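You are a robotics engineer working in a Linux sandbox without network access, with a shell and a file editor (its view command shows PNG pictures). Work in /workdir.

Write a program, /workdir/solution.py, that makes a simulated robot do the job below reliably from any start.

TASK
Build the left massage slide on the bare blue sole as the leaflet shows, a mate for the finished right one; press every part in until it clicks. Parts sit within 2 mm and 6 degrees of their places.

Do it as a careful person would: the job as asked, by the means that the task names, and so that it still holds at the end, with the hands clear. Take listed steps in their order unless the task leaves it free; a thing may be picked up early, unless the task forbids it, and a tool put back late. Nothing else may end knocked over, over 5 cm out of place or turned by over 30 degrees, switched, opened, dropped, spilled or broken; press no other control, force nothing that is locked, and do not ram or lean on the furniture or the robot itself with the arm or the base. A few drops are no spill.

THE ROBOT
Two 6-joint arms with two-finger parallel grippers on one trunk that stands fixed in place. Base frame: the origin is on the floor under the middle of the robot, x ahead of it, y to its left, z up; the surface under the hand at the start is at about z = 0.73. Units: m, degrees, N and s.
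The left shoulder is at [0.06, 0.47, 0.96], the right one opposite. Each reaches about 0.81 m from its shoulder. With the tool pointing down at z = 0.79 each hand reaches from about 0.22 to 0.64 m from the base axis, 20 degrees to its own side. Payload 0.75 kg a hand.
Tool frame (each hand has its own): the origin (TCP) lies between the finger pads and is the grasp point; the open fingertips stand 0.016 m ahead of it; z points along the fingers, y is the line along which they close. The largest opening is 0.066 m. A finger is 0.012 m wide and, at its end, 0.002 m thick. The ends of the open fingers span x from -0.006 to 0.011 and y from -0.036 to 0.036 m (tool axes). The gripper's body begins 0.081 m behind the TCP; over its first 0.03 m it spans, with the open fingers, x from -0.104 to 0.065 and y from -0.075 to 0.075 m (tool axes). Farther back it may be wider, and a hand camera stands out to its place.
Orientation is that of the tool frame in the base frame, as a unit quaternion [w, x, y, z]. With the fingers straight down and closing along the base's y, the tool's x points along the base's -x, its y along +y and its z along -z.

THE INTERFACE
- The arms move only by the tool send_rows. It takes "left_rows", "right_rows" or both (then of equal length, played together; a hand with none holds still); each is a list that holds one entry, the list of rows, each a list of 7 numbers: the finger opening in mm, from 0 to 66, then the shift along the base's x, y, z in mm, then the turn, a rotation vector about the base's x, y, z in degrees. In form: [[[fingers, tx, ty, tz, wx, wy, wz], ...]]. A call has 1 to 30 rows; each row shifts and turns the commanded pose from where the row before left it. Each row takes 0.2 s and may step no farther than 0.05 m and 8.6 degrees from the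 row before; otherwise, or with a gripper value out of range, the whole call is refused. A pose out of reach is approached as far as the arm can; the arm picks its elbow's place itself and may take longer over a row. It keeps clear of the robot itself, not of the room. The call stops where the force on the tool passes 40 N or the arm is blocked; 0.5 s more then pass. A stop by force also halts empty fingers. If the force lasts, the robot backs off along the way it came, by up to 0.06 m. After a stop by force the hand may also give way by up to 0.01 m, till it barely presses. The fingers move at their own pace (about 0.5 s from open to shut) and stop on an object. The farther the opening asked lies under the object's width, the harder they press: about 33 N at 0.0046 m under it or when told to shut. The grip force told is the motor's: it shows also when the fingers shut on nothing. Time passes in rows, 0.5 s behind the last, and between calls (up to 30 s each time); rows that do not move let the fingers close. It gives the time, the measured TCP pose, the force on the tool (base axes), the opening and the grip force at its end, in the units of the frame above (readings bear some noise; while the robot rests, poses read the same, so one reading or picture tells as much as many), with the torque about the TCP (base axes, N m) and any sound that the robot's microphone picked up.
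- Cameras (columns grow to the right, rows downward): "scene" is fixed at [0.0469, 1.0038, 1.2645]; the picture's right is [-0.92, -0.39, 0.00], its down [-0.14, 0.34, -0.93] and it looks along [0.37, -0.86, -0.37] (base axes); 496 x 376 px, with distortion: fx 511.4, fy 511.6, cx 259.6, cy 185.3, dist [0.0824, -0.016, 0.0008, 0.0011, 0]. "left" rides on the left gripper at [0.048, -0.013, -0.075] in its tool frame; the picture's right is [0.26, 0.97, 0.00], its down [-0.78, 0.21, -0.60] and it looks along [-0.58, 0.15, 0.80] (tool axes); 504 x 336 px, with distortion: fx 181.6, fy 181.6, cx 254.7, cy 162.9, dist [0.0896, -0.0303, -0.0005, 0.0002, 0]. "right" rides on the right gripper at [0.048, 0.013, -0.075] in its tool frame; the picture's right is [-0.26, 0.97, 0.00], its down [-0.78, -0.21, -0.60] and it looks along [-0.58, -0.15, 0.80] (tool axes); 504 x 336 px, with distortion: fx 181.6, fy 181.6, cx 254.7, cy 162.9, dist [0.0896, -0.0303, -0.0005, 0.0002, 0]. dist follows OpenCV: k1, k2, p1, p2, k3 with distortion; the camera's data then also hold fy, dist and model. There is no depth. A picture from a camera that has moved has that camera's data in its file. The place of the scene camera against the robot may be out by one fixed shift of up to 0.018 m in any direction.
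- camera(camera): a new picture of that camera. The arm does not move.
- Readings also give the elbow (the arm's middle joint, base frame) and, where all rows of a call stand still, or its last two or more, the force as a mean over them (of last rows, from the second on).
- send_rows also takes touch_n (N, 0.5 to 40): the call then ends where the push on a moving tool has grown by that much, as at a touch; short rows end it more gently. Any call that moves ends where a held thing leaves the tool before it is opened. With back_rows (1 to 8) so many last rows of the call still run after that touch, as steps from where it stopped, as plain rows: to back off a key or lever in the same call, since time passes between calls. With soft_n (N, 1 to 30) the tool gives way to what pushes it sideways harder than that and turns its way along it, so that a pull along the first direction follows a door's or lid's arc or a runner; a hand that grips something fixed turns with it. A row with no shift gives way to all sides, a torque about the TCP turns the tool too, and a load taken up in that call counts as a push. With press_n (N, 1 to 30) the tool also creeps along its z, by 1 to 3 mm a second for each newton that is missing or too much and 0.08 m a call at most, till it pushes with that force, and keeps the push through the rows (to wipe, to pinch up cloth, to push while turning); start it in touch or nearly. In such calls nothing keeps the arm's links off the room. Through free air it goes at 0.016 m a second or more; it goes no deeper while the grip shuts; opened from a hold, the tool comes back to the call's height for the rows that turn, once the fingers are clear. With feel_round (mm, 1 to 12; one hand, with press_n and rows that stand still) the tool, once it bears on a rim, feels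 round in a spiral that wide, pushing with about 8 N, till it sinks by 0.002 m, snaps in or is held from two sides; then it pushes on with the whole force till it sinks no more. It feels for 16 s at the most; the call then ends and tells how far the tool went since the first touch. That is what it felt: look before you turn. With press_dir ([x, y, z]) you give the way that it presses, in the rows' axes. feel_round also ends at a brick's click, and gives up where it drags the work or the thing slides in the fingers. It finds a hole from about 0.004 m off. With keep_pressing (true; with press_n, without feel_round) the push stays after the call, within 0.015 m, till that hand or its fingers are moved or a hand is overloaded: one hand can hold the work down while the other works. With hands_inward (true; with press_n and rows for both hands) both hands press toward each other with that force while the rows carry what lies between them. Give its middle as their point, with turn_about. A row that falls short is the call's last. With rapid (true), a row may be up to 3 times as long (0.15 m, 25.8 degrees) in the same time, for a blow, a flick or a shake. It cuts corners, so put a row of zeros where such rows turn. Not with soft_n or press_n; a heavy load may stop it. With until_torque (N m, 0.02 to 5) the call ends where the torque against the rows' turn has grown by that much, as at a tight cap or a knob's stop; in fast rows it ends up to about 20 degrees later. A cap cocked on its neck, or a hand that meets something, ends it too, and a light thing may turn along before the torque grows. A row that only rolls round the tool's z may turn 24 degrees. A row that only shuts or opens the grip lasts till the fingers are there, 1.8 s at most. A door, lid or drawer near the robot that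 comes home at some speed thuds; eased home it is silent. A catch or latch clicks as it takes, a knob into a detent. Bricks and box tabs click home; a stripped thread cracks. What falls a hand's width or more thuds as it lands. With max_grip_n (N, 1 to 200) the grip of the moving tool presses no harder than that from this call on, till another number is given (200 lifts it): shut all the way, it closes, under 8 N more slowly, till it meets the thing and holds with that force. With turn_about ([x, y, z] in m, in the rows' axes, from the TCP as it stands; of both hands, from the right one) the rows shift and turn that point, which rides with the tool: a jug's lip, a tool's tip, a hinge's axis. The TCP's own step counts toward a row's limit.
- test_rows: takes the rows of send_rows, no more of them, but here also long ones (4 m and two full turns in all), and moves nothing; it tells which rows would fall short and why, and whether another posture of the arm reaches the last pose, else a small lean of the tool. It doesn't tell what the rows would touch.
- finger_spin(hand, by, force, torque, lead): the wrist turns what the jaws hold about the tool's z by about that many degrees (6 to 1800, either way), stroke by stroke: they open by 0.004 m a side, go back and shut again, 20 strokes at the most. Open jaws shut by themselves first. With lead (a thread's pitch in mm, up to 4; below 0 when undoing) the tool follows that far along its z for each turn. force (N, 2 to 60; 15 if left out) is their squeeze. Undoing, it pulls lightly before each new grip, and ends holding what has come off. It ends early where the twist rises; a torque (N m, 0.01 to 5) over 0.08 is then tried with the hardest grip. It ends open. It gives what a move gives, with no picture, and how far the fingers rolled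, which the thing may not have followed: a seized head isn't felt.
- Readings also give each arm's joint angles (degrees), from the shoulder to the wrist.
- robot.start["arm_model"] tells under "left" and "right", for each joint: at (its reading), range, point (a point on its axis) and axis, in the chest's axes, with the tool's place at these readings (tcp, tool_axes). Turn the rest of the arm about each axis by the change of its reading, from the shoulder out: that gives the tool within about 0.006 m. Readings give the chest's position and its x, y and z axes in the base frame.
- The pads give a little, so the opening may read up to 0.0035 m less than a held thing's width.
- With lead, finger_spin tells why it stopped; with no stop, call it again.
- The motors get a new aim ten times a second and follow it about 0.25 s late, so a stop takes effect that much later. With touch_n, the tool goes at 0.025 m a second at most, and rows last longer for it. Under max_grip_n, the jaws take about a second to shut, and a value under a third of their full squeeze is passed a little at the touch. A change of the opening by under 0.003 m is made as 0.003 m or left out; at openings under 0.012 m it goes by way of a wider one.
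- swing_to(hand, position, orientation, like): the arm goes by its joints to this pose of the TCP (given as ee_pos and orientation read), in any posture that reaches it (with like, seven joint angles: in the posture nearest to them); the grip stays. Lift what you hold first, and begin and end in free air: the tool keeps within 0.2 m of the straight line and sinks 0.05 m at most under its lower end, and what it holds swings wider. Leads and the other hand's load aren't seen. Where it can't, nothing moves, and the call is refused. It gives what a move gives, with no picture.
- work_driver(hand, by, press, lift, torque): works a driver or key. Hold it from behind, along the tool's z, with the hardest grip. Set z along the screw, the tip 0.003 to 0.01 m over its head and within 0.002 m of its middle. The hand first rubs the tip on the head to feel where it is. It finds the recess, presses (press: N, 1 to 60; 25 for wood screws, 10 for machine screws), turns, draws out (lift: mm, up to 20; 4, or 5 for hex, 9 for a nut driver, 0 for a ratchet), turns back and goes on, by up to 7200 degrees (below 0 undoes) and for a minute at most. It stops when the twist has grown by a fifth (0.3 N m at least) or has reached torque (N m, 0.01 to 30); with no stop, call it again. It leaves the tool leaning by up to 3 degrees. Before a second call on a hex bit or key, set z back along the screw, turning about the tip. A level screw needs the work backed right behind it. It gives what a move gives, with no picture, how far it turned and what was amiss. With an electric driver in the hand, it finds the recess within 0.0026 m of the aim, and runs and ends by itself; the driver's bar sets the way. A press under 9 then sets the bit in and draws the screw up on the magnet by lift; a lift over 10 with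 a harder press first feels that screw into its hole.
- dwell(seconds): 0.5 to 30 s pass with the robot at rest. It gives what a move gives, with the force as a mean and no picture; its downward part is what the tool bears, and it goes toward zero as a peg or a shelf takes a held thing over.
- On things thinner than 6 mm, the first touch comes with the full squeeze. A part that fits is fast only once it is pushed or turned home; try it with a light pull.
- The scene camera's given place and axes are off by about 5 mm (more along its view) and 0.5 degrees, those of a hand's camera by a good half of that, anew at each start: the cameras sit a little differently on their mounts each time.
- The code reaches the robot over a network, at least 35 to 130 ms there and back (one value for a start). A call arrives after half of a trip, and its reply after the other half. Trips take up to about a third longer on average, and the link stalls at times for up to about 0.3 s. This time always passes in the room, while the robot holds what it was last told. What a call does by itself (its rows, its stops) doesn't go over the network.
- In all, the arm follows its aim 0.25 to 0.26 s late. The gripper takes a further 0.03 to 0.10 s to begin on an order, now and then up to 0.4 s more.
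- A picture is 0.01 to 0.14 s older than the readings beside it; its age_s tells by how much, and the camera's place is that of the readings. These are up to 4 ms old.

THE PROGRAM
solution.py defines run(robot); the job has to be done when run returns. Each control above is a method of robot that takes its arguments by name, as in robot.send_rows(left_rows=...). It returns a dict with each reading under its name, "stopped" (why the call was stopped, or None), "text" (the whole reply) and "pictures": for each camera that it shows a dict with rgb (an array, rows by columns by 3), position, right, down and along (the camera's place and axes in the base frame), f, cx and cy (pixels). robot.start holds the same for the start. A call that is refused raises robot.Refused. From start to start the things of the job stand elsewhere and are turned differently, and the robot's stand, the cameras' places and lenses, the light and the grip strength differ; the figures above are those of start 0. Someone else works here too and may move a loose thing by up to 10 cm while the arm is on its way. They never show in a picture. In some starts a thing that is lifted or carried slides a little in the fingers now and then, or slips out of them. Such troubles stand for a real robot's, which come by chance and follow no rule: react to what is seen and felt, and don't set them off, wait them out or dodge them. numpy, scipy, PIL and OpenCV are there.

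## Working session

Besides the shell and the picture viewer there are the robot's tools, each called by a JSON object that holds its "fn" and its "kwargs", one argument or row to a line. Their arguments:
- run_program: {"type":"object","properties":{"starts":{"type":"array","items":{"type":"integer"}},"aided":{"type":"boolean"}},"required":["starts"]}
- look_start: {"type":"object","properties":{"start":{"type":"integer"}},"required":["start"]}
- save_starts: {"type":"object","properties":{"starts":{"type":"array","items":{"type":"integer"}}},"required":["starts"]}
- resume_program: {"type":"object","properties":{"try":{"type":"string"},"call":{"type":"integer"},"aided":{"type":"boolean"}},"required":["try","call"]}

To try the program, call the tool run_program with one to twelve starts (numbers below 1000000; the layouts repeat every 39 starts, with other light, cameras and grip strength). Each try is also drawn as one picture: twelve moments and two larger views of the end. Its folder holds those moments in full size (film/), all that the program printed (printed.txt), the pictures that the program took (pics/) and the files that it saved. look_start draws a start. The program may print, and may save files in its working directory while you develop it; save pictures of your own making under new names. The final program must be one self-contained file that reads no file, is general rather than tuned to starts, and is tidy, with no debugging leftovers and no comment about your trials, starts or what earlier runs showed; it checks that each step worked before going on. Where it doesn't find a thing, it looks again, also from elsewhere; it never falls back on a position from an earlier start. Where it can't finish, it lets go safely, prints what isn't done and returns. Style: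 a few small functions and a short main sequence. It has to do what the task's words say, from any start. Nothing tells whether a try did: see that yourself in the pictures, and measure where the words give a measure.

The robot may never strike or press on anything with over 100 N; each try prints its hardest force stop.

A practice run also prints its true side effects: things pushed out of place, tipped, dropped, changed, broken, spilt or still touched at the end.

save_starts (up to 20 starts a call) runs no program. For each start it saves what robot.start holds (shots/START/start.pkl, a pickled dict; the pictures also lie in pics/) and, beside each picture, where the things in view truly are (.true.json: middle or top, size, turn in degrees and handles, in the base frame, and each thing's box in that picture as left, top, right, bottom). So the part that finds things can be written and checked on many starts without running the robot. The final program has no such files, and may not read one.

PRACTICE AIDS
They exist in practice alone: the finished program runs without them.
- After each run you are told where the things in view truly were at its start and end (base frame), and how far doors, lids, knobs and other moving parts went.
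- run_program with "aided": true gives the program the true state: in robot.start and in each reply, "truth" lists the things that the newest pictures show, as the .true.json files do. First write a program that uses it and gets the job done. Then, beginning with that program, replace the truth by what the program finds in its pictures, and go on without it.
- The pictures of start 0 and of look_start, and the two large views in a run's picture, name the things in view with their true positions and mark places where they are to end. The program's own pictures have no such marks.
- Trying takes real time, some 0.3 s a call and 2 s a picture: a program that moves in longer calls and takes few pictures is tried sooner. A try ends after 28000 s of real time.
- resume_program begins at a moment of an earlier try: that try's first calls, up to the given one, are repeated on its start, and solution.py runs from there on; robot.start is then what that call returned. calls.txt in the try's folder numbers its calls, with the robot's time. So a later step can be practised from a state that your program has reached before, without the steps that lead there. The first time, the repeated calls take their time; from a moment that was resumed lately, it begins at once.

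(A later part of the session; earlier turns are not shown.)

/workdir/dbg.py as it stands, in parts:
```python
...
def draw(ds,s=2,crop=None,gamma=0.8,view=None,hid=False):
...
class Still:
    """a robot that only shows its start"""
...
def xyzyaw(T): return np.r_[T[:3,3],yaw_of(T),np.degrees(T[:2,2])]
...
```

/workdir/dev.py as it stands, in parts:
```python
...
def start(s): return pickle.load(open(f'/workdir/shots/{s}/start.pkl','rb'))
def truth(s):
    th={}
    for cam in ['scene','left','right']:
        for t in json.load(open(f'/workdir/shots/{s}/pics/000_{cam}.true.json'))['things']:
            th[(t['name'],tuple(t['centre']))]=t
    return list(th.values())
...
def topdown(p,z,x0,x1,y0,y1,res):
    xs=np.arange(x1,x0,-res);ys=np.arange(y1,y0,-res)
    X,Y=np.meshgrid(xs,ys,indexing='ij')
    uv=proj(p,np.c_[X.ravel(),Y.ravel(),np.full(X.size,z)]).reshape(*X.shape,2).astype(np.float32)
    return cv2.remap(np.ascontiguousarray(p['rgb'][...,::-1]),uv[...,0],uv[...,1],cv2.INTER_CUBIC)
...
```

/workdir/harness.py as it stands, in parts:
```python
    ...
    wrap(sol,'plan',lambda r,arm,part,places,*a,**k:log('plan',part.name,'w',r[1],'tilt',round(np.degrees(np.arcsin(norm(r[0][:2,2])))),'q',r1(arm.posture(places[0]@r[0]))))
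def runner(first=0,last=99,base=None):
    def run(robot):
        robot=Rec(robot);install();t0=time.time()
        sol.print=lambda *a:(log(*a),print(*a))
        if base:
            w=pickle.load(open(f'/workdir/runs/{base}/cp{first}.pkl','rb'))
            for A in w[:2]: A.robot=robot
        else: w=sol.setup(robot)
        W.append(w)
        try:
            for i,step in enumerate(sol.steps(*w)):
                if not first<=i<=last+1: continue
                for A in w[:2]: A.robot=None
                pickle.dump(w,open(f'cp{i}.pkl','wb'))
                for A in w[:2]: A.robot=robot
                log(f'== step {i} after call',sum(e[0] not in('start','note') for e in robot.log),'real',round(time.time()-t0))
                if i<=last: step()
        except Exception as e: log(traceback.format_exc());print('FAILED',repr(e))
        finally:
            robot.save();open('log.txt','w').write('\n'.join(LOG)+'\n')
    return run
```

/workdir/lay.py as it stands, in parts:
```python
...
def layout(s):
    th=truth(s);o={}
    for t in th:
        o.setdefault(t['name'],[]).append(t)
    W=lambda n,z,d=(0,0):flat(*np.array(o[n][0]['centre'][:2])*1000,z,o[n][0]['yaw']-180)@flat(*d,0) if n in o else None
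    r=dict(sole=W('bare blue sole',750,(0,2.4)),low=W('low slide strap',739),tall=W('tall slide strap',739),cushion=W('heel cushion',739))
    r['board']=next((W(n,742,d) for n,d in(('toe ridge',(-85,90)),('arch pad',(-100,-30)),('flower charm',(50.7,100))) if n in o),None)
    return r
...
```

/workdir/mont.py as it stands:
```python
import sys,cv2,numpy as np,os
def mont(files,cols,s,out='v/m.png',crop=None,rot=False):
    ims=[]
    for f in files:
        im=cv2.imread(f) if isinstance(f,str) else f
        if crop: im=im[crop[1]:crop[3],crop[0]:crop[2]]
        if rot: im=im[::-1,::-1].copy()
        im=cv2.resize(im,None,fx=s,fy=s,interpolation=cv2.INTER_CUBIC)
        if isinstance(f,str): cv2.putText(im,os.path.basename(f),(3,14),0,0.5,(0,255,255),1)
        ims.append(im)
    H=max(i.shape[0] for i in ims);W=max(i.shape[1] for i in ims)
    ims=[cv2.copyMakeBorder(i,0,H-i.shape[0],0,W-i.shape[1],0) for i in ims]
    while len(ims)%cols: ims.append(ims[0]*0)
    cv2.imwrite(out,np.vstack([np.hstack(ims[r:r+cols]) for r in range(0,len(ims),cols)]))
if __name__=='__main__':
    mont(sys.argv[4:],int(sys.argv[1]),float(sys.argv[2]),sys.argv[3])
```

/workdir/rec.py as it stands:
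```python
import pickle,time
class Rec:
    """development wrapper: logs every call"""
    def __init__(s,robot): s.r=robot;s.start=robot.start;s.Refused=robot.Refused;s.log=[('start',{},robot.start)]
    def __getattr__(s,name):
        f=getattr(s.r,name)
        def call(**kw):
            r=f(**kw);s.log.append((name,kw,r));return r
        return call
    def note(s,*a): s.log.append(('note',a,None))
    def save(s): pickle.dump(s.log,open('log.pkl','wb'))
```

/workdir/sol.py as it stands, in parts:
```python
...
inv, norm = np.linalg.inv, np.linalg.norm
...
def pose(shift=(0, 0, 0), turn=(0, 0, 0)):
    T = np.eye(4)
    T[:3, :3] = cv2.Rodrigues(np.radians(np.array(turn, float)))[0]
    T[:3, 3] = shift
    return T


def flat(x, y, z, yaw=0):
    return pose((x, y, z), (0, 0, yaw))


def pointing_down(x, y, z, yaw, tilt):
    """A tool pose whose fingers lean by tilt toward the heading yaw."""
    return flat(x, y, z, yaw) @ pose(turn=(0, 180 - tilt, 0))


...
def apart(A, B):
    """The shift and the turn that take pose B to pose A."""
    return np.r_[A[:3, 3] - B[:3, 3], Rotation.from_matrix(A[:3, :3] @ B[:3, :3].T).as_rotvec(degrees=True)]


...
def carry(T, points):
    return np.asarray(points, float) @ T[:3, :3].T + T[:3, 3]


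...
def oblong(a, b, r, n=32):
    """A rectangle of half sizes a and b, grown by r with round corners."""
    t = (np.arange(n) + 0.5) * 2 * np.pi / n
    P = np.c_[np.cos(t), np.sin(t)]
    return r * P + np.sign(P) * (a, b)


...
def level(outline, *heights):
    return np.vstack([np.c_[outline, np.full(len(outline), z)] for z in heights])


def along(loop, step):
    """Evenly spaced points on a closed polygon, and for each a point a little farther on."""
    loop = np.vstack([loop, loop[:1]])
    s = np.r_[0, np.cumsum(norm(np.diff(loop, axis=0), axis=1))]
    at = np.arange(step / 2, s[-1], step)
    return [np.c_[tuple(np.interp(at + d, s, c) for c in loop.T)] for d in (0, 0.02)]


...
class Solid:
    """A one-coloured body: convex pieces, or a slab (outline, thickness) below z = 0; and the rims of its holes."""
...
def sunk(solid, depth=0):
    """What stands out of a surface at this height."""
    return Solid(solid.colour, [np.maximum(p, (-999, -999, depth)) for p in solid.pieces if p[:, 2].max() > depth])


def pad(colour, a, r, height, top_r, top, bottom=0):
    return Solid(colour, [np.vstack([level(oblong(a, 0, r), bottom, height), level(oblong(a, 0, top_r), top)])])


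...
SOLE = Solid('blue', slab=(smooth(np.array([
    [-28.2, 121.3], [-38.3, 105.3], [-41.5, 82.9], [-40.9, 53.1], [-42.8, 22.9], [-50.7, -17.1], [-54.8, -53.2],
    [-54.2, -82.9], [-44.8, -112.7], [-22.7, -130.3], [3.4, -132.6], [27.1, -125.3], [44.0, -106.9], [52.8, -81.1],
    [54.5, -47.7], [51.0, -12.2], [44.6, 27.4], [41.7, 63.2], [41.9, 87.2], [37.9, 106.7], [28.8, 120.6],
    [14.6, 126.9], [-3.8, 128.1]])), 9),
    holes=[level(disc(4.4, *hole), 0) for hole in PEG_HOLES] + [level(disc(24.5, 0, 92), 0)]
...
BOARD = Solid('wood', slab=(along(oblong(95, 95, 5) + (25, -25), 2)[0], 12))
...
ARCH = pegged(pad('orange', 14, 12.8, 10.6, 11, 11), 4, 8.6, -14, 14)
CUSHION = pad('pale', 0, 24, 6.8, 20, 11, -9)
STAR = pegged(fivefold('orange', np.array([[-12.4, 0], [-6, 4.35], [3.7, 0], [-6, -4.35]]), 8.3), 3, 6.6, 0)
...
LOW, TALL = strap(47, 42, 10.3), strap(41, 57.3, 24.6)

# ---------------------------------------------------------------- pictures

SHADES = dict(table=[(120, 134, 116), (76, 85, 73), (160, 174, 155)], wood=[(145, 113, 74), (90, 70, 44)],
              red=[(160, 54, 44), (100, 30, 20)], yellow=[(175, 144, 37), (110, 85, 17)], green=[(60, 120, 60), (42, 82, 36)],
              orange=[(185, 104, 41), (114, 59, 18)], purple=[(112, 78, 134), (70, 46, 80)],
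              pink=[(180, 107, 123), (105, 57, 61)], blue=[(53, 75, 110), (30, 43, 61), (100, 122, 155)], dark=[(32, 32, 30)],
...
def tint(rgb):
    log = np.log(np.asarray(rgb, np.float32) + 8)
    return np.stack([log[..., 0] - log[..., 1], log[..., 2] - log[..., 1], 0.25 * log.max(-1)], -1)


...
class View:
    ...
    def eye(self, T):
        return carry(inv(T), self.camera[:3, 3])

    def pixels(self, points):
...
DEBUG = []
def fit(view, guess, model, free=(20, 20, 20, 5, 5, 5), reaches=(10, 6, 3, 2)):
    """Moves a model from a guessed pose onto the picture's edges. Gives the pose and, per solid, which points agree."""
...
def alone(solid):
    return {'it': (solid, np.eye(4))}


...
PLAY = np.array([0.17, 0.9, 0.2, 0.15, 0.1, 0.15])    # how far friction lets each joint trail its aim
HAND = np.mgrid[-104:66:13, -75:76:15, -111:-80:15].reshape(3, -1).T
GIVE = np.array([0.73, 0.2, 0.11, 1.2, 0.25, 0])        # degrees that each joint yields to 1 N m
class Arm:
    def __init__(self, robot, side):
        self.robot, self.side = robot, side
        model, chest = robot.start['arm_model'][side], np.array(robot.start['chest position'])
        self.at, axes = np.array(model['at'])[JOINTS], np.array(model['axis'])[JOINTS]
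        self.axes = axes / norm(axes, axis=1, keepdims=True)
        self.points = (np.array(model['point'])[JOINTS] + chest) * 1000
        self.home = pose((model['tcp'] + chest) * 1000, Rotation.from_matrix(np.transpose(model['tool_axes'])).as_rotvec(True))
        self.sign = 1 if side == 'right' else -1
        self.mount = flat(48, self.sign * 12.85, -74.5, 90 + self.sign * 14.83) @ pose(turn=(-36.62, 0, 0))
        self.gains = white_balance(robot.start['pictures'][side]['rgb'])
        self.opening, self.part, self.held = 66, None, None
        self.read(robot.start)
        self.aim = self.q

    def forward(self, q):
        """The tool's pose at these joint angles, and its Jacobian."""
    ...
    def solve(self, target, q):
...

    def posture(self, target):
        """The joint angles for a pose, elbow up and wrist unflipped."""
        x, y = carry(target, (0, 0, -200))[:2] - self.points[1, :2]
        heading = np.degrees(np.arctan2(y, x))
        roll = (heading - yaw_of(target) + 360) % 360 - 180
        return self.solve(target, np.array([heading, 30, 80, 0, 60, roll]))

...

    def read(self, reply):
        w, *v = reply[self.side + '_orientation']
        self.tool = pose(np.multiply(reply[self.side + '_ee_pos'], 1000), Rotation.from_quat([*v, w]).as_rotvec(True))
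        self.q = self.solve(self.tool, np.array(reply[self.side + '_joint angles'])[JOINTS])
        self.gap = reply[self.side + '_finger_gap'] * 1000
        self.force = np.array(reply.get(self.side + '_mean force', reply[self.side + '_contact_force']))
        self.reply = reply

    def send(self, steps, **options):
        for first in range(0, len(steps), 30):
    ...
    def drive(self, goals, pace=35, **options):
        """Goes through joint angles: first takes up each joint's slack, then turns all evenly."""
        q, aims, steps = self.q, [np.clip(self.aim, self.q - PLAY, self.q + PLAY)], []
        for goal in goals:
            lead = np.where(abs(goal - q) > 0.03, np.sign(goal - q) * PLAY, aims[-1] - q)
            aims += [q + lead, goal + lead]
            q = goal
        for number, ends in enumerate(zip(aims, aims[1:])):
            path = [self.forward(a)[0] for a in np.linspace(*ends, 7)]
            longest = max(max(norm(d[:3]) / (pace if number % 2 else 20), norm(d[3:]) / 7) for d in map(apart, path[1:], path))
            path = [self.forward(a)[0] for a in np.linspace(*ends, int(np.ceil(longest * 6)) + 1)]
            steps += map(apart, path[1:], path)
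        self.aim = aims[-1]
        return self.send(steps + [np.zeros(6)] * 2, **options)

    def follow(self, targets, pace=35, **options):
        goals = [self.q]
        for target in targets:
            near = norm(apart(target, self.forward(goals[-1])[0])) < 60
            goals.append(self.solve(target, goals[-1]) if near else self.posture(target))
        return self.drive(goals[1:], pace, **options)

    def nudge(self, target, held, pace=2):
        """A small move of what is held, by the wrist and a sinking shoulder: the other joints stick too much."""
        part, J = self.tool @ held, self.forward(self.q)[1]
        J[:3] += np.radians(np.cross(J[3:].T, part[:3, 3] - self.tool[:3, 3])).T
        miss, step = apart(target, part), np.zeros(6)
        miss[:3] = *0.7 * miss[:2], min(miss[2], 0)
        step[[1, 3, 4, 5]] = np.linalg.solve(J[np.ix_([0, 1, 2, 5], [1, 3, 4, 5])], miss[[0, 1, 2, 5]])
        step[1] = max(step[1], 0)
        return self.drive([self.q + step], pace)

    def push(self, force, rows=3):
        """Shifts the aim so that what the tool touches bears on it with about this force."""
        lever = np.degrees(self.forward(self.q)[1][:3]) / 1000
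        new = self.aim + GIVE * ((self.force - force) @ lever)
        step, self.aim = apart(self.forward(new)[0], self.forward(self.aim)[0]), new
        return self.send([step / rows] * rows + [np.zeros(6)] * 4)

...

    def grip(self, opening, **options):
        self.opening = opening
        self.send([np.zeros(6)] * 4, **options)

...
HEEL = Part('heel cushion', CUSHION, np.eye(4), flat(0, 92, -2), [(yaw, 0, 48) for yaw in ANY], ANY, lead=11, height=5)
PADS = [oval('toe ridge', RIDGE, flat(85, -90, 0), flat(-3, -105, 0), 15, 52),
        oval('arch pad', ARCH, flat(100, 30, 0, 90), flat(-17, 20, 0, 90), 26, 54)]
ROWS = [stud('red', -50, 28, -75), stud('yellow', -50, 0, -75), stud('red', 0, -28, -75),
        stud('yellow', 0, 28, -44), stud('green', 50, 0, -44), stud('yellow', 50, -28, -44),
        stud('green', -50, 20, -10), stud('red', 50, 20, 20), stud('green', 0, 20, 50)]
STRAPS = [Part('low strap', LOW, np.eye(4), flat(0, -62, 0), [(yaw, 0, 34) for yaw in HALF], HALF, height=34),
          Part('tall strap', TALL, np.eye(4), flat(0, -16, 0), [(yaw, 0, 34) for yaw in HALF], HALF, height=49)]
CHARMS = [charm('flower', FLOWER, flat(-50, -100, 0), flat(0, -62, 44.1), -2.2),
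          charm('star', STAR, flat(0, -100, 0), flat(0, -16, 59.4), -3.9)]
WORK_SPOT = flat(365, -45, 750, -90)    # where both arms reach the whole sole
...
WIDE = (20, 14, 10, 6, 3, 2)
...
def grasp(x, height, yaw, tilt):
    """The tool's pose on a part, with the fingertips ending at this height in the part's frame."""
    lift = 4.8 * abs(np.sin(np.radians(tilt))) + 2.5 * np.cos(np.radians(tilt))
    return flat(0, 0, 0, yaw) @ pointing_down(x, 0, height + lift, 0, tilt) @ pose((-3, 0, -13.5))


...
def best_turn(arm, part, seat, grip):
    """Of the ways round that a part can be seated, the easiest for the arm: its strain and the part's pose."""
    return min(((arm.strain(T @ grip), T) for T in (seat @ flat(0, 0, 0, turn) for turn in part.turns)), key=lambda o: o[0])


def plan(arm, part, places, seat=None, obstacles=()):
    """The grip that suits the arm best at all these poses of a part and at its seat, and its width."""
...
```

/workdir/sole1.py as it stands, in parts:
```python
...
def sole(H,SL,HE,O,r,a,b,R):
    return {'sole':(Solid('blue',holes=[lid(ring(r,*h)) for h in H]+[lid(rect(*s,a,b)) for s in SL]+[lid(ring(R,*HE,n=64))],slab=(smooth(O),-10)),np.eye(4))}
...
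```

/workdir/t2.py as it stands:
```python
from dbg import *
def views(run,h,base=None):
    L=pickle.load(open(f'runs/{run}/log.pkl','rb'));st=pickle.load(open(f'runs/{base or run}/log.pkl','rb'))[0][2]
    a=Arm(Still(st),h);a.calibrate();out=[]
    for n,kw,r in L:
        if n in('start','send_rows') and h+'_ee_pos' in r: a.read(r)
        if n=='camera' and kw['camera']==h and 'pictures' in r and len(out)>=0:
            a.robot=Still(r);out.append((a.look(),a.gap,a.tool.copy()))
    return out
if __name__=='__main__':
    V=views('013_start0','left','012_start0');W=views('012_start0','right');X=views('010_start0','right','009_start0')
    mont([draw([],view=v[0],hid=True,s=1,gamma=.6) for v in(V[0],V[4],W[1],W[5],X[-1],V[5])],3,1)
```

View /workdir/v/m.png

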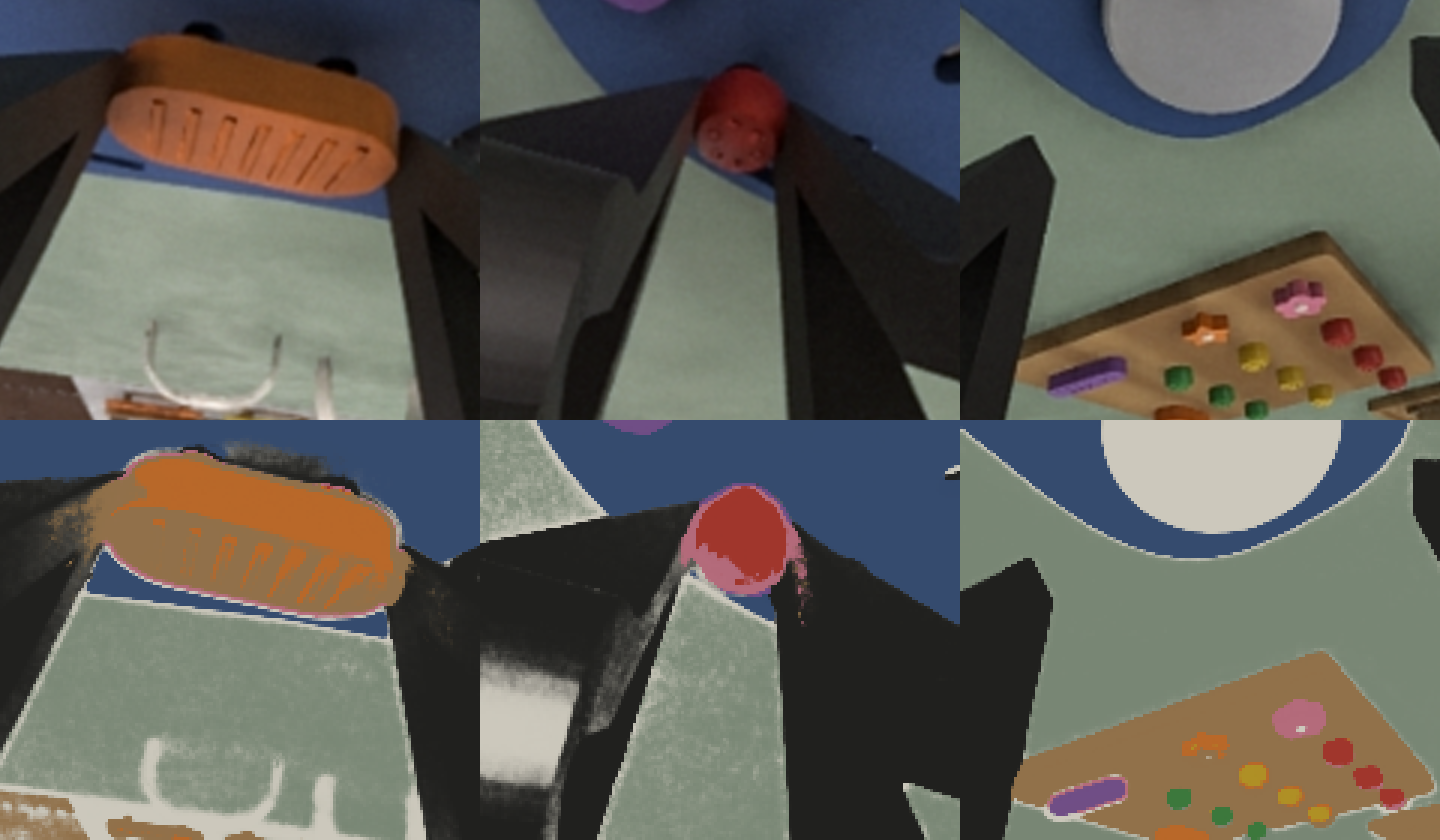

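```bash
cd /workdir; cat > z8.py <<'E'
from t2 import *
V=views('021_start0','left');W=views('021_start0','right')
a,b,c=V[-10][0],V[-2][0],W[-7][0]
def at(v,x,y):
    x=170+x//3;y=90+y//3;m=v.rgb[y-1:y+2,x-1:x+2].reshape(-1,3).mean(0);return m.round(),tint(m)
for n,v,x,y in [('archtop',a,130,110),('archtop',a,370,170),('archside',a,220,65),('studtop',b,245,140),('studtop',b,232,140),('studside',b,265,90),('wood',c,230,385),('woodside',c,300,255),('star',c,245,320),('flower',c,325,300)]:
    print(n,*at(v,x,y))
for k,v in SHADES.items(): print(k,tint(v).round(2).tolist())
E
python z8.py; cat z7.py | head -40; python - <<'E'
import pickle
c=pickle.load(open('/workdir/v/colours.pkl','rb'));print(type(c),len(c), {k:len(v) for k,v in c.items()} if isinstance(c,dict) else c[:2])
E
```

```text
archtop [126.  76.  54.] [ 0.46 -0.31  1.22]
archtop [148.  81.  48.] [ 0.56 -0.47  1.26]
archside [101.  56.  23.] [ 0.54 -0.7   1.17]
studtop [95. 41. 38.] [ 0.74 -0.07  1.16]
studtop [90. 43. 40.] [ 0.66 -0.05  1.15]
studside [95. 23. 21.] [ 1.21 -0.07  1.16]
wood [ 94. 106.  61.] [-0.11 -0.51  1.18]
woodside [58. 47. 29.] [ 0.18 -0.41  1.05]
star [114.  57.  15.] [ 0.63 -1.03  1.2 ]
flower [124.  66.  77.] [0.58 0.15 1.22]
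table [[-0.10000000149011612, -0.14000000059604645, 1.2400000095367432], [-0.10000000149011612, -0.14000000059604645, 1.1299999952316284], [-0.07999999821186066, -0.10999999940395355, 1.2999999523162842]]
wood [[0.23000000417232513, -0.38999998569488525, 1.2599999904632568], [0.23000000417232513, -0.4099999964237213, 1.149999976158142]]
red [[1.0, -0.18000000715255737, 1.2799999713897705], [1.0399999618530273, -0.3100000023841858, 1.1699999570846558]]
yellow [[0.1899999976158142, -1.2200000286102295, 1.2999999523162842], [0.23999999463558197, -1.309999942779541, 1.190000057220459]]
green [[-0.6299999952316284, -0.6299999952316284, 1.2100000381469727], [-0.5899999737739563, -0.7200000286102295, 1.1200000047683716]]
orange [[0.5400000214576721, -0.8299999833106995, 1.3200000524520874], [0.6000000238418579, -0.949999988079071, 1.2000000476837158]]
purple [[0.33000001311302185, 0.5, 1.2400000095367432], [0.3700000047683716, 0.49000000953674316, 1.1200000047683716]]
pink [[0.49000000953674316, 0.12999999523162842, 1.309999942779541], [0.550000011920929, 0.05999999865889549, 1.1799999475479126]]
blue [[-0.3100000023841858, 0.3499999940395355, 1.190000057220459], [-0.28999999165534973, 0.30000001192092896, 1.059999942779541], [-0.1899999976158142, 0.23000000417232513, 1.2699999809265137]]
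dark [[0.0, -0.05000000074505806, 0.9200000166893005]]
pale [[0.019999999552965164, -0.05999999865889549, 1.340000033378601], [0.0, -0.07000000029802322, 1.2300000190734863], [-0.009999999776482582, -0.029999999329447746, 1.2599999904632568], [-0.019999999552965164, -0.03999999910593033, 1.1299999952316284]]
from dbg import *
data=pickle.load(open('v/colours.pkl','rb'))
for col,kk in [(c,None) for c in SHADES if c not in('pale','dark')]+[('pale',('cushion',)),('pale',('low','tall'))]:
    px=np.vstack([x[3] for x in data if x[2]==col and (kk is None or x[1] in kk)]);t=tint(px)
    if col not in('table','pale','wood','blue'):
        sat=norm(t[:,:2]-np.median(tint(np.vstack([x[3] for x in data if x[2]=='wood'])),0)[:2]*(col!='pink'),axis=1);px=px[sat>np.median(sat)]
    o=np.argsort(px.max(1));n=len(o)
    print(col,kk,[tuple(np.median(px[o[int(a*n):int(b*n)]],0).round().astype(int).tolist()) for a,b in((0,.03),(.05,.2),(.4,.6),(.9,1),(.99,1))])
<class 'list'> 1391 [(0, 'board', 'wood', array([[105.06923 ,  80.46713 ,  50.05075 ],
       [132.55962 ,  98.05122 ,  61.846977],
       [159.40842 , 120.89011 ,  80.26867 ],
       [138.90204 , 103.530716,  72.67101 ],
       [160.96367 , 121.95559 ,  81.43561 ],
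       [131.66559 ,  96.24594 ,  62.20889 ],
       [151.03987 , 115.621895,  82.578835],
       [145.533   , 108.00683 ,  69.812454],
       [ 97.63243 ,  81.2726  ,  55.226273],
       [145.87408 , 110.29664 ,  72.643684],
       [131.6104  ,  96.28522 ,  61.596035],
       [147.94806 , 118.420715,  82.37694 ],
       [161.79097 , 123.48887 ,  81.37032 ],
       [150.7696  , 112.68101 ,  73.539215],
       [158.18365 , 119.97603 ,  78.28431 ],
       [163.63806 , 124.82203 ,  82.52034 ],
       [151.19077 , 114.6467  ,  76.19302 ],
       [147.99417 , 109.46747 ,  70.25637 ],
       [142.10944 , 104.08798 ,  66.662575],
       [156.17863 , 117.55316 ,  76.00523 ],
       [146.57475 , 113.693504,  79.383835],
       [138.16428 , 112.767075,  80.6988  ],
       [159.92131 , 121.53696 ,  79.975685],
       [144.00348 , 106.76826 ,  70.02667 ],
       [158.18573 , 119.754616,  78.96748 ],
       [144.2872  , 105.51962 ,  70.14702 ],
       [140.98558 , 105.74424 ,  68.42841 ],
       [140.84875 , 105.099846,  76.38432 ],
       [159.23851 , 120.89114 ,  82.74846 ],
       [135.60083 ,  99.08927 ,  63.4973  ],
       [136.68901 ,  99.04045 ,  63.42931 ],
       [128.7757  ,  92.028885,  60.14434 ],
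       [136.41762 ,  98.18825 ,  62.73306 ],
       [140.76033 , 101.60109 ,  67.23818 ],
       [135.34    ,  97.84206 ,  63.294765],
       [137.41724 ,  99.623856,  62.038063],
       [150.96382 , 112.89201 ,  73.565506],
       [152.31023 , 126.58005 ,  92.45696 ],
       [160.95036 , 122.968544,  82.34678 ],
       [126.52005 ,  90.124725,  59.30024 ],
       [135.23898 ,  98.04008 ,  64.516975],
       [122.31848 ,  95.02913 ,  63.732475],
       [134.53923 ,  97.51164 ,  62.82983 ],
       [158.36769 , 120.74523 ,  78.66314 ],
       [157.78786 , 120.172935,  79.61142 ],
       [157.65067 , 119.17082 ,  79.53005 ],
       [146.26913 , 110.27038 ,  72.076706],
       [156.85878 , 120.44717 ,  80.00318 ],
       [132.57523 ,  94.6286  ,  57.290325],
       [143.27519 , 103.59064 ,  65.22585 ],
       [110.08129 ,  86.01042 ,  57.22587 ],
       [157.07217 , 118.86016 ,  79.3827  ],
       [141.56317 , 103.76492 ,  67.35769 ],
       [153.13965 , 116.22938 ,  74.639046],
       [149.61444 , 113.23607 ,  76.0179  ],
       [157.75574 , 119.39667 ,  78.66241 ],
       [137.22469 ,  99.51454 ,  62.710033],
       [148.20583 , 113.45869 ,  75.040794],
       [136.74608 , 100.04111 ,  64.98436 ],
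       [160.75888 , 120.69478 ,  80.08313 ]], dtype=float32), 0.9984429478645325), (0, 'board', 'purple', array([[124.27462 ,  87.73873 , 121.08109 ],
       [122.91463 ,  83.437355, 147.399   ],
       [106.51565 ,  71.58449 , 115.57326 ],
       [119.86647 ,  81.879944, 129.01973 ],
       [120.545815,  81.63078 , 143.73499 ],
       [120.17435 ,  82.88277 , 134.85089 ],
       [122.43872 ,  84.85713 , 129.98242 ],
       [123.34474 ,  85.9439  , 125.62531 ],
       [125.04487 ,  85.88298 , 142.71695 ],
       [120.735916,  81.75119 , 133.21179 ],
       [130.84055 ,  91.20172 , 125.67909 ],
       [123.40971 ,  86.201706, 144.37376 ],
       [128.79607 ,  88.97287 , 150.23563 ],
       [129.56757 ,  90.345604, 126.236626],
       [ 96.88364 ,  62.932896,  75.9247  ],
       [113.66756 ,  74.95689 , 133.4582  ],
       [123.06131 ,  81.84119 , 144.56667 ],
       [124.53793 ,  85.13288 , 139.94492 ],
       [ 92.63352 ,  58.75373 ,  80.147194],
       [124.81652 ,  87.106186, 145.03305 ],
       [122.381065,  83.91786 , 141.93997 ],
       [118.46842 ,  78.857475, 130.8091  ],
       [119.09122 ,  80.107254, 142.67476 ],
       [121.40452 ,  84.744354, 133.08998 ],
       [112.491875,  73.68646 , 135.13824 ],
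       [119.69667 ,  84.53758 , 119.25822 ],
       [121.723885,  81.8137  , 145.49152 ],
       [120.634224,  83.187805, 119.49464 ],
       [121.08846 ,  81.38195 , 139.39384 ],
       [126.29122 ,  86.04271 , 147.39372 ],
       [110.89085 ,  75.97151 , 111.08224 ],
       [119.78756 ,  81.19968 , 136.48715 ],
       [ 97.959145,  63.93227 ,  95.65596 ],
       [115.646065,  77.19012 , 137.98471 ],
       [122.357704,  85.79806 , 124.87208 ],
       [124.26179 ,  84.360916, 148.15929 ],
       [115.18207 ,  76.597275, 137.85086 ],
       [127.29726 ,  88.16765 , 150.91733 ],
       [124.86426 ,  86.11944 , 140.77205 ],
       [121.58985 ,  82.832924, 143.73824 ],
       [120.47408 ,  83.3336  , 123.2626  ],
       [103.859566,  70.26876 ,  92.00243 ],
       [ 98.940506,  66.54892 ,  78.38438 ],
       [123.32582 ,  85.48026 , 133.20276 ],
       [125.500206,  84.240845, 146.79518 ],
       [123.39851 ,  85.79371 , 134.25444 ],
       [109.93404 ,  75.027435, 119.71026 ],
       [123.97897 ,  85.84746 , 131.85919 ],
       [118.648384,  79.660324, 138.67548 ],
       [123.72877 ,  84.47175 , 134.95323 ],
       [112.40684 ,  77.00681 , 120.87881 ],
       [113.92645 ,  74.59624 , 135.07863 ],
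       [121.8275  ,  83.9557  , 127.892136],
       [128.35313 ,  87.55011 , 151.71155 ],
       [124.966705,  86.6504  , 127.61152 ],
       [ 93.02675 ,  58.33017 ,  79.6065  ],
       [123.32277 ,  82.9909  , 136.72746 ],
       [127.90081 ,  87.56447 , 151.75407 ],
       [122.593605,  85.83008 , 130.68726 ],
       [121.60001 ,  83.99322 , 134.35414 ]], dtype=float32), 0.45182156562805176)]
```

```bash
cd /workdir; python - <<'E'
s=open('sol.py').read()
s=s.replace("""              red=[(160, 54, 44), (100, 30, 20)], yellow=[(175, 144, 37), (110, 85, 17)], green=[(60, 120, 60), (42, 82, 36)],
              orange=[(185, 104, 41), (114, 59, 18)], purple""","""              red=[(160, 54, 44), (100, 30, 20), (100, 44, 40)], yellow=[(175, 144, 37), (110, 85, 17), (135, 110, 40)],
              green=[(60, 120, 60), (42, 82, 36), (58, 100, 62)],
              orange=[(185, 104, 41), (114, 59, 18), (140, 80, 52)], purple""")
open('sol.py','w').write(s)
E
cat > z8.py <<'E'
from t2 import *
V=views('021_start0','left');W=views('021_start0','right')
ims=[]
S=[(W[16][0],flat(450.5,-101.2,750.5,-2.7)),(W[17][0],flat(450,-103,750.5,-3)),(W[19][0],flat(447,-101,751.5,-3.6)),(W[20][0],flat(390.8,-77.6,748,-45.6)),(V[-5+1][0],flat(358,-54.8,750.5,-89)),(V[-11][0],flat(364.7,-55.2,753,-88.4))]
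for v,T in S:
    DEBUG.clear()
    m={'sole':(SOLE,np.eye(4)),'c':(Solid('purple',sunk(CUSHION,2).pieces),HEEL.seat)}
    T,a=fit(v,T,m,reaches=WIDE);d=DEBUG[-1]
    m['c']=(sunk(CUSHION,2),HEEL.seat)
    fit(v,T,m,free=[1e-3]*6,reaches=(6,));d=DEBUG[-1]
    u=v.pixels(carry(T@HEEL.seat,[(0,0,5)]))[0].astype(int)
    x0,y0=np.clip(u-(70,60),0,(364,216))
    ims.append(draw(d,s=3,crop=(x0,y0,x0+140,y0+120),gamma=.7));print(xyzyaw(T))
mont(ims,3,1)
E
python z8.py
```

```text
[ 450.85 -103.24  749.31   -2.87   -2.23    1.82]
[ 449.12 -101.69  749.09   -2.58   -2.31    1.68]
[ 441.43 -109.65  757.07   -5.74    1.28   -0.28]
[390.16 -77.51 748.03 -46.42  -2.4    1.9 ]
[358.01 -54.81 750.28 -89.12  -0.14   1.86]
[364.8  -54.49 752.24 -88.34  -0.75   1.26]
```

View /workdir/v/m.png

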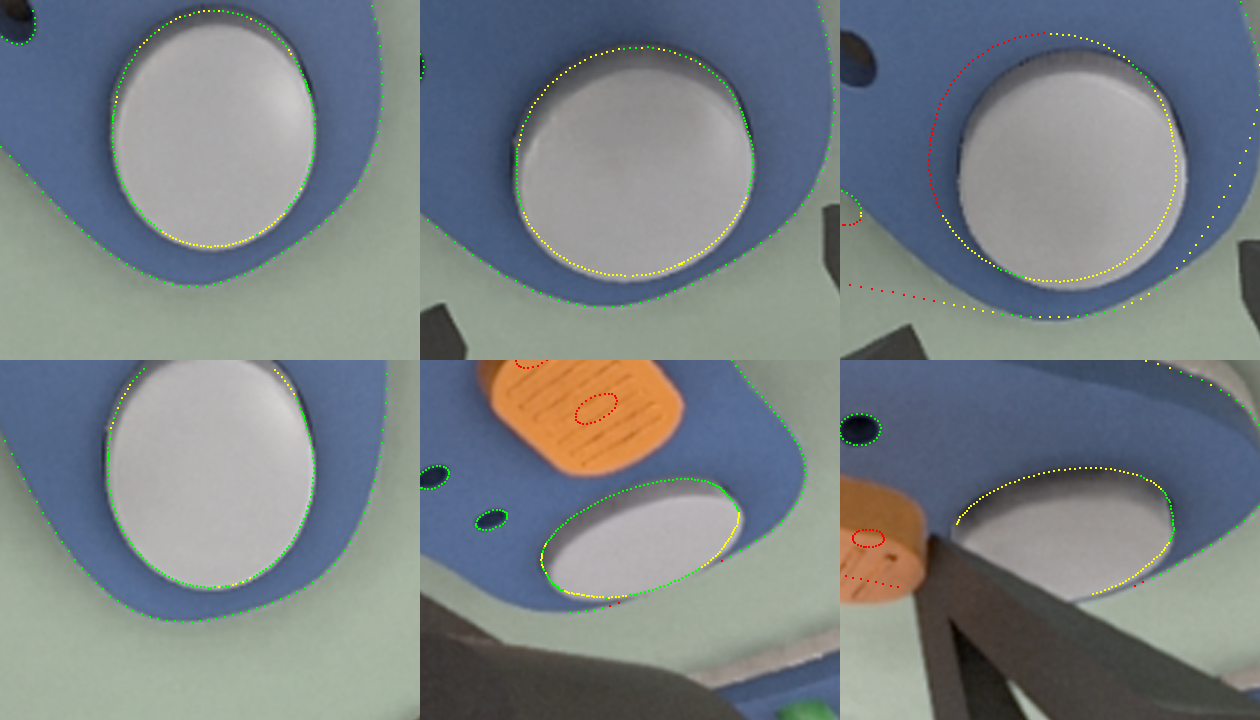

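```bash
cd /workdir; cat > z8.py <<'E'
from t2 import *
from scipy.optimize import minimize
V=views('021_start0','left');W=views('021_start0','right')
S=[(W[16][0],flat(450.5,-101.2,750.5,-2.7)),(W[17][0],flat(450,-103,750.5,-3)),(W[20][0],flat(390.8,-77.6,748,-45.6)),(V[-5+1][0],flat(358,-54.8,750.5,-89)),(V[-11][0],flat(364.7,-55.2,753,-88.4)),(V[-1][0],flat(358.8,-52.9,750.5,-89))]
m={'sole':(SOLE,np.eye(4)),'c':(Solid('purple',sunk(CUSHION,2).pieces),HEEL.seat)}
S=[(v,fit(v,T,m,reaches=WIDE)[0]) for v,T in S]
R=[(W[i][0],fit(W[i][0],flat(*p),alone(CUSHION),reaches=WIDE)[0]) for i,p in((5,(659.2,-354,740.9)),(6,(658.5,-351.5,742.9)),(8,(665.3,-337.3,739.7)),(9,(664.6,-334,741)),(10,(664,-333,741.6)))]
def cost(p):
    C=pad('pale',0,24,p[0],p[1],p[2],-9);c=[];c2=[]
    for v,T in S:
        fit(v,T@HEEL.seat@pose((p[3],p[4],0)),alone(sunk(C,2)),free=[1e-3]*6,reaches=(4,));d=DEBUG.pop();c.append(np.mean(np.minimum(d['r'][d['seen']]**2,2)))
    for v,T in R:
        fit(v,T,alone(C),reaches=(4,3,2));d=DEBUG.pop();c2.append(np.mean(np.minimum(d['r'][d['seen']]**2,2)))
    return np.round(c,2),np.round(c2,2),d['T'][:3,3]
for p in [(6.8,20,11,0,0),(9,22.5,11,0,0),(10,23,11,0,0),(10.9,24,11,0,0),(9,22,12,0,0),(8.5,20,12,0,0),(8.5,20,11,0,0),(9,22.5,11,0,.5),(9,22.5,11,.5,0)]:
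    print(p,*cost(p))
E
python z8.py
```

```text
(6.8, 20, 11, 0, 0) [0.73 1.32 0.57 0.83 1.5  0.62] [0.02 0.09 0.05 0.04 0.1 ] [ 664.07 -333.1   741.61]
(9, 22.5, 11, 0, 0) [0.33 0.5  0.41 0.46 1.1  0.32] [0.05 0.15 0.09 0.12 0.18] [ 664.93 -333.14  739.4 ]
(10, 23, 11, 0, 0) [0.69 0.91 0.96 0.58 1.17 0.49] [0.07 0.27 0.15 0.18 0.26] [ 665.3  -333.14  738.57]
(10.9, 24, 11, 0, 0) [1.07 1.35 1.18 0.86 1.3  0.8 ] [0.11 0.42 0.25 0.33 0.42] [ 665.78 -333.16  737.52]
(9, 22, 12, 0, 0) [0.35 0.67 0.41 0.57 1.   0.52] [0.05 0.18 0.1  0.14 0.21] [ 665.   -333.15  739.11]
(8.5, 20, 12, 0, 0) [0.29 0.47 0.25 0.49 1.27 0.33] [0.03 0.11 0.07 0.09 0.13] [ 664.66 -333.12  740.16]
(8.5, 20, 11, 0, 0) [0.29 0.47 0.25 0.47 1.29 0.4 ] [0.03 0.12 0.07 0.09 0.15] [ 664.68 -333.1   740.19]
(9, 22.5, 11, 0, 0.5) [0.74 0.93 0.93 0.62 1.41 0.6 ] [0.05 0.15 0.09 0.12 0.18] [ 664.93 -333.14  739.4 ]
(9, 22.5, 11, 0.5, 0) [0.62 0.79 0.63 0.7  1.19 0.51] [0.05 0.15 0.09 0.12 0.18] [ 664.93 -333.14  739.4 ]
```

```bash
cd /workdir; cp sol.py sol_v1.py; python - <<'E'
s=open('sol.py').read()
def rep(a,b,cnt=1):
    global s
    assert s.count(a)>=1,a
    s=s.replace(a,b)
def between(a,b,new):
    global s
    i=s.index(a);j=s.index(b,i);s=s[:i]+new+s[j:]
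rep("pad('pale', 0, 24, 6.8, 20, 11, -9)","pad('pale', 0, 24, 8.4, 21, 11, -9)")
rep("""        self.read(robot.start)
        self.aim = self.q
""","""        self.lead, self.clicks = np.zeros(6), 0
        self.read(robot.start)
""")
between("    def posture(self","    def read(self",'''    def posture(self, tool):
        """Roughly the joint angles for a pose, elbow up and wrist unflipped."""
        x, y, z = wrist = carry(tool, (0, 0, -200)) - self.points[1]
        heading, rise, fold = np.degrees([np.arctan2(y, x), np.arcsin(z / norm(wrist)), np.arccos(min(norm(wrist) / 606, 1))])
        R = inv(flat(0, 0, 0, heading) @ pose(turn=(0, 90 - rise + fold, 0))) @ tool
        turn, bend, roll = np.degrees(np.arctan2([R[1, 2], norm(R[:2, 2]), R[2, 1]], [R[0, 2], R[2, 2], -R[2, 0]])).tolist()
        return np.array([self.sign * heading, 78.7 - rise - fold, 11.3 + 2 * fold, self.sign * turn, bend, self.sign * roll])

    def strain(self, tool):
        """How awkward a pose is for the arm: under 1 is at ease, over 10 out of reach."""
        reach = norm(carry(tool, (0, 0, -200)) - self.points[1])
        turn, bend, roll = abs(self.posture(tool)[3:])
        trunk = max(180 - carry(tool, HAND)[:, 0].min(), 0)
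        return ((max(reach - 510, 0) / 45) ** 4 + max(reach - 590, 0) * 2 + (max(60 - bend, 0) / 22) ** 4 + max(bend - 115, 0)
                + (turn / 50) ** 4 + (roll / 90) ** 2 + max(roll - 155, 0) + trunk)

''')
rep("""        self.reply = reply

    def send""","""        self.reply, self.clicks = reply, self.clicks + reply['text'].count('snap')

    def send""")
between("        q, aims, steps = self.q","        for number, ends",'''        q, aims, steps = self.q, [self.q + self.lead], []
        for goal in goals:
            self.lead = np.where(abs(goal - q) > 0.03, np.sign(goal - q) * PLAY, self.lead)
            aims += [q + self.lead, goal + self.lead]
            q = goal
''')
rep("        self.aim = aims[-1]\n","")
between("    def follow(self","    def nudge",'''    def follow(self, targets, pace=35, **options):
        return self.drive([self.solve(target, self.posture(target)) for target in targets], pace, **options)

    def travel(self, target, height=820):
        """Goes to a pose over the top: on the way, the shoulder keeps the hand at this height at least."""
        goal = self.solve(target, self.posture(target))
        ends = np.array([self.q, goal])
        for end in ends:
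            while self.forward(end)[0][2, 3] < height:
                end[1] -= 1
        while min(self.forward(q)[0][2, 3] for q in np.linspace(*ends, 7)) < height:
            ends[:, 1] -= 1
        self.drive([*ends, goal])

''')
between("        new = self.aim + GIVE","    def grip(",'''        step = apart(self.forward(self.q + GIVE * ((self.force - force) @ lever))[0], self.tool)
        return self.send([step / rows] * rows + [np.zeros(6)] * 4)

    def relax(self):
        self.push(np.zeros(3))
        if norm(self.force) > 8:
            self.push(np.zeros(3))
        self.lead = np.zeros(6)

''')
open('sol.py','w').write(s)
h=open('harness.py').read()
h=h.replace("def runner(first=0,last=99,base=None):","def runner(first=0,last=99,base=None,cp=None):").replace("cp{first}.pkl','rb'))","cp{cp or first}.pkl','rb'))\n            for A in w[:2]: A.__dict__.setdefault('lead',np.zeros(6));A.__dict__.setdefault('clicks',0)")
h=h.replace("'real',round(time.time()-t0))","'real',round(time.time()-t0),{k:round(v) for k,v in robot.spent.items()})")
open('harness.py','w').write(h)
r=open('rec.py').read()
r=r.replace("s.r=robot;","s.r=robot;s.spent={};").replace("r=f(**kw);","t=time.time();r=f(**kw);s.spent[name]=s.spent.get(name,0)+time.time()-t;")
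open('rec.py','w').write(r)
E
cat > z2.py <<'E'
from dbg import *
import lay,dev,time
st=dev.start(0);L,R=Arm(Still(st),'left'),Arm(Still(st),'right')
def tl(G): return int(round(np.degrees(np.arcsin(norm(G[:2,2])))))
for A in L,R:
    for i in range(3):
        T=pointing_down(450,-A.sign*np.random.uniform(0,300),780,np.random.uniform(-90,90),np.random.uniform(0,30));p=A.posture(T);print(p,A.solve(T,p)-p)
t=time.time()
for s in (0,19,27,20,36,5):
    l=lay.layout(s);out=[]
    obs=[(LOW,l['low']),(TALL,l['tall'])]
    def go(A,p,T,sole,obs=()):
        G,w=plan(A,p,[T],sole@p.seat,obs);c,S=best_turn(A,p,sole@p.seat,G)
        out.append(f'{p.name[:5]} {A.strain(T@G):.1f}/{c:.1f} t{tl(G)} w{w} {A.posture(T@G)[3:].round()} {A.posture(S@G)[3:].round()}')
    go(R,HEEL,l['cushion'],l['sole'],obs)
    for p in PADS+CHARMS+ROWS[-1:]: go(L,p,l['board']@p.rest,WORK_SPOT)
    for p,k in zip(STRAPS,('low','tall')): go(R,p,l[k],WORK_SPOT)
    print(s,' | '.join(out))
print(time.time()-t)
E
python z2.py
```

```text
[ 36.64  39.94  88.06 -22.27  66.17 131.96] [-0.01  0.53 -0.07 -0.05 -0.46  0.12]
[ 37.08  36.18  92.68 -16.45  53.73 106.22] [-0.01  0.58 -0.09 -0.05 -0.48  0.08]
[ 51.55  43.34  82.46 -33.89  51.84  95.54] [-0.01  0.51 -0.12 -0.12 -0.33  0.18]
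[ 51.03  61.27  43.35 -12.98  80.59 113.59] [-0.02  0.27 -0.11  0.03 -0.18 -0.03]
[ 51.58  42.62  85.03 -37.96  52.64 102.36] [-0.03  0.54 -0.13 -0.14 -0.34  0.21]
[39.1  34.07 97.62 -1.62 31.36  4.15] [ 0.    0.67 -0.17 -0.02 -0.46 -0.02]
0 heel  1.1/0.9 t15 w48 [-1. 51.  5.] [-1. 52.  3.] | toe r 6.2/14.3 t35 w15 [-24.  40.  42.] [ 54.  19. -75.] | arch  3.1/2.0 t30 w54 [-12.  37.  23.] [ 33.  36. -63.] | flowe 0.2/0.2 t10 w24 [ 2. 52. -8.] [-2. 59. 12.] | star 0.8/0.2 t20 w24 [  5.  44. -13.] [-4. 47.  9.] | green 1.1/1.6 t25 w17 [-19.  42.  42.] [ 3. 40. -6.] | low s 0.0/0.1 t5 w34 [ 1. 50.  6.] [ -3.  66. -27.] | tall  0.0/0.2 t5 w34 [-1. 54.  8.] [  3.  58. -37.]Traceback (most recent call last):
  File "/workdir/z2.py", line 16, in <module>
    for p in PADS+CHARMS+ROWS[-1:]: go(L,p,l['board']@p.rest,WORK_SPOT)
                                    ~~^^^^^^^^^^^^^^^^^^^^^^^^^^^^^^^^^
  File "/workdir/z2.py", line 13, in go
    G,w=plan(A,p,[T],sole@p.seat,obs);c,S=best_turn(A,p,sole@p.seat,G)
        ~~~~^^^^^^^^^^^^^^^^^^^^^^^^^
  File "/workdir/sol.py", line 605, in plan
    raise Trouble(f'the {part.name} is out of reach')
sol.Trouble: the toe ridge is out of reach
```

```bash
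cd /workdir; cat > z3.py <<'E'
from dbg import *
import lay,dev,time
st=dev.start(0);L,R=Arm(Still(st),'left'),Arm(Still(st),'right')
Ls=[lay.layout(s) for s in range(39)]
def opts(p): return [grasp(x,p.height,yaw,t) for (yaw,x,w) in p.ways[::2 if len(p.ways)>20 else 1] for t in range(-10,41,5)]
parts=PADS+[ROWS[0],ROWS[2],ROWS[7],ROWS[8]]+CHARMS
pick={p.name:np.array([[L.strain(l['board']@p.rest@G) for G in opts(p)] for l in Ls]) for p in parts}
for p,k in zip(STRAPS,('low','tall')): pick[p.name]=np.array([[R.strain(l[k]@G) for G in opts(p)] for l in Ls])
res=[]
for x,y,yaw in product((340,370,400,430),(-20,-50,-80,-110),(-40,-55,-70,-90,-110)):
    S=flat(x,y,750,yaw);o=[]
    for p in parts+STRAPS:
        A=R if p in STRAPS else L
        if len(p.turns)>20:
            c=np.array([min(A.strain(S@p.seat@flat(0,0,0,u)@G) for u in range(0,360,20)) for G in opts(p)[:11]]);c=np.tile(c,18)
        else: c=np.array([best_turn(A,p,S@p.seat,G)[0] for G in opts(p)])
        o.append((pick[p.name]+c).min(1).max())
    o.append(min(R.strain(S@HEEL.seat@G) for G in opts(HEEL)))
    res.append((max(o),x,y,yaw,np.round(o,1)))
print([p.name for p in parts])
for r in sorted(res,key=lambda r:r[0])[:12]: print(*r)
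print([r for r in res if r[1:4]==(370,-50,-90)])
print(pick['toe ridge'].min(1).round(1))
E
time python z3.py
```

```text
['toe ridge', 'arch pad', 'red stud at 28, -75', 'red stud at -28, -75', 'red stud at 20, 20', 'green stud at 20, 50', 'flower', 'star']
13.24709863565247 430 -50 -90 [13.2  8.9  3.   2.4  5.8  7.3  2.2  2.9  0.8  1.6  1.1]
14.85774309072794 430 -20 -90 [14.9  7.9  2.3  1.4  4.   4.9  1.9  2.   1.6  2.8  1.8]
18.335400108809157 430 -20 -110 [18.3 11.   1.9  1.   4.   5.3  1.8  2.   2.5  3.5  0.8]
20.253761212451902 430 -80 -90 [14.3 20.3  4.4  2.7  8.5 11.1  2.9  4.2  0.5  1.9  0.5]
20.85037199748667 400 -20 -40 [20.9 18.1  4.1  2.5  2.9  2.5  2.6  1.9  1.   2.9  2.4]
23.295388229236654 430 -20 -70 [23.3 13.3  3.1  2.2  3.9  3.9  2.2  2.2  1.1  2.5  2.9]
25.255761712521647 400 -50 -90 [25.3  8.2  2.6  1.7  4.7  5.2  2.1  2.4  0.6  2.   0.5]
25.579764770130254 400 -20 -90 [25.6  8.9  2.1  0.9  3.4  3.4  1.8  1.9  1.   1.7  1. ]
26.14940422099744 400 -80 -90 [26.1 10.6  3.5  2.3  6.8  8.   2.7  3.6  0.4  2.4  0.2]
31.967773339280328 370 -20 -40 [32.  19.4  3.4  2.3  2.6  2.4  2.2  2.2  1.   2.2  1.4]
33.107440905538766 400 -110 -90 [33.1 28.   5.3  2.8 10.4 12.6  3.6  5.3  0.4  2.7  0.1]
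33.13200707072779 430 -50 -110 [16.1 33.1  2.3  1.8  5.8  8.   2.   2.5  1.2  2.2  0.5]
[(np.float64(55.29496825623846), 370, -50, -90, array([55.3,  9.4,  2.3,  1.2,  3.7,  4. ,  1.9,  1.9,  0.4,  2.5,  0.2]))]
[ 5.3  0.2  0.6  1.9  2.8  0.2  3.1  0.4  1.1  1.6  0.4  1.6  4.6  0.9  0.1  0.2  2.8  2.2  1.2 10.5  4.3  0.6  2.8  0.8  0.4  0.7  0.6  4.6  1.6  0.8  0.3  1.7  0.6
  0.8  0.   1.2  0.4  0.1  0.4]
real	0m25.559s
user	0m25.680s
sys	0m0.044s
```

```bash
cd /workdir; cat > z4.py <<'E'
from dbg import *
import lay,dev
names={t['name'] for t in dev.truth(0)};print(names)
out=[]
for s in range(39):
    l=lay.layout(s);f=[t for t in dev.truth(s) if 'finished' in t['name']][0]
    F=flat(*np.array(f['centre'][:2])*1000,750,f['yaw']);FO=carry(F,level(along(oblong(f['size'][0]*500,f['size'][1]*500,0,4),3)[0],0))[:,:2]
    B=carry(l['board'],level(BOARD.slab[0],0))[:,:2]
    def cl(S,O): return cdist(carry(S,level(SOLE.slab[0],0))[:,:2],O).min()
    out.append([cl(l['sole'],FO),cl(l['sole'],B)]+[cl(flat(*p,750,-90),O) for p in((400,-45),(420,-45),(420,-35)) for O in (FO,B)])
print(f);o=np.array(out);print(np.sort(o,0)[:5].round())
E
python z4.py
```

```text
{'tall slide strap', 'flower charm', 'bare blue sole', 'yellow massage stud', 'low slide strap', 'arch pad', 'red massage stud', 'heel cushion', 'toe ridge', 'green massage stud'}Traceback (most recent call last):
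  File "/workdir/z4.py", line 6, in <module>
    l=lay.layout(s);f=[t for t in dev.truth(s) if 'finished' in t['name']][0]
                      ~~~~~~~~~~~~~~~~~~~~~~~~~~~~~~~~~~~~~~~~~~~~~~~~~~~~^^^
IndexError: list index out of range
```

```bash
cd /workdir; cat > z4.py <<'E'
from dbg import *
import lay,dev
ims=[];out=[]
for s in range(39):
    l=lay.layout(s);st=dev.start(s)
    B=carry(l['board'],level(BOARD.slab[0],0))[:,:2]
    out.append([cdist(carry(flat(*p,750,-90),level(SOLE.slab[0],0))[:,:2],B).min() for p in((400,-45),(420,-45),(420,-35))])
    im=dev.topdown(st['pictures']['scene'],.75,.24,.80,-.32,.2,.003)
    P=carry(flat(415,-45,750,-90),level(SOLE.slab[0],0))
    cv2.polylines(im,[np.c_[(200-P[:,1])/3,(800-P[:,0])/3].astype(np.int32)],True,(0,0,255));cv2.putText(im,str(s),(2,12),0,.45,(0,255,255))
    ims.append(im)
print(np.sort(out,0)[:4].round())
mont(ims,8,1)
E
python z4.py
```

```text
[[42. 42. 32.]
 [44. 44. 34.]
 [47. 47. 37.]
 [53. 48. 38.]]
```

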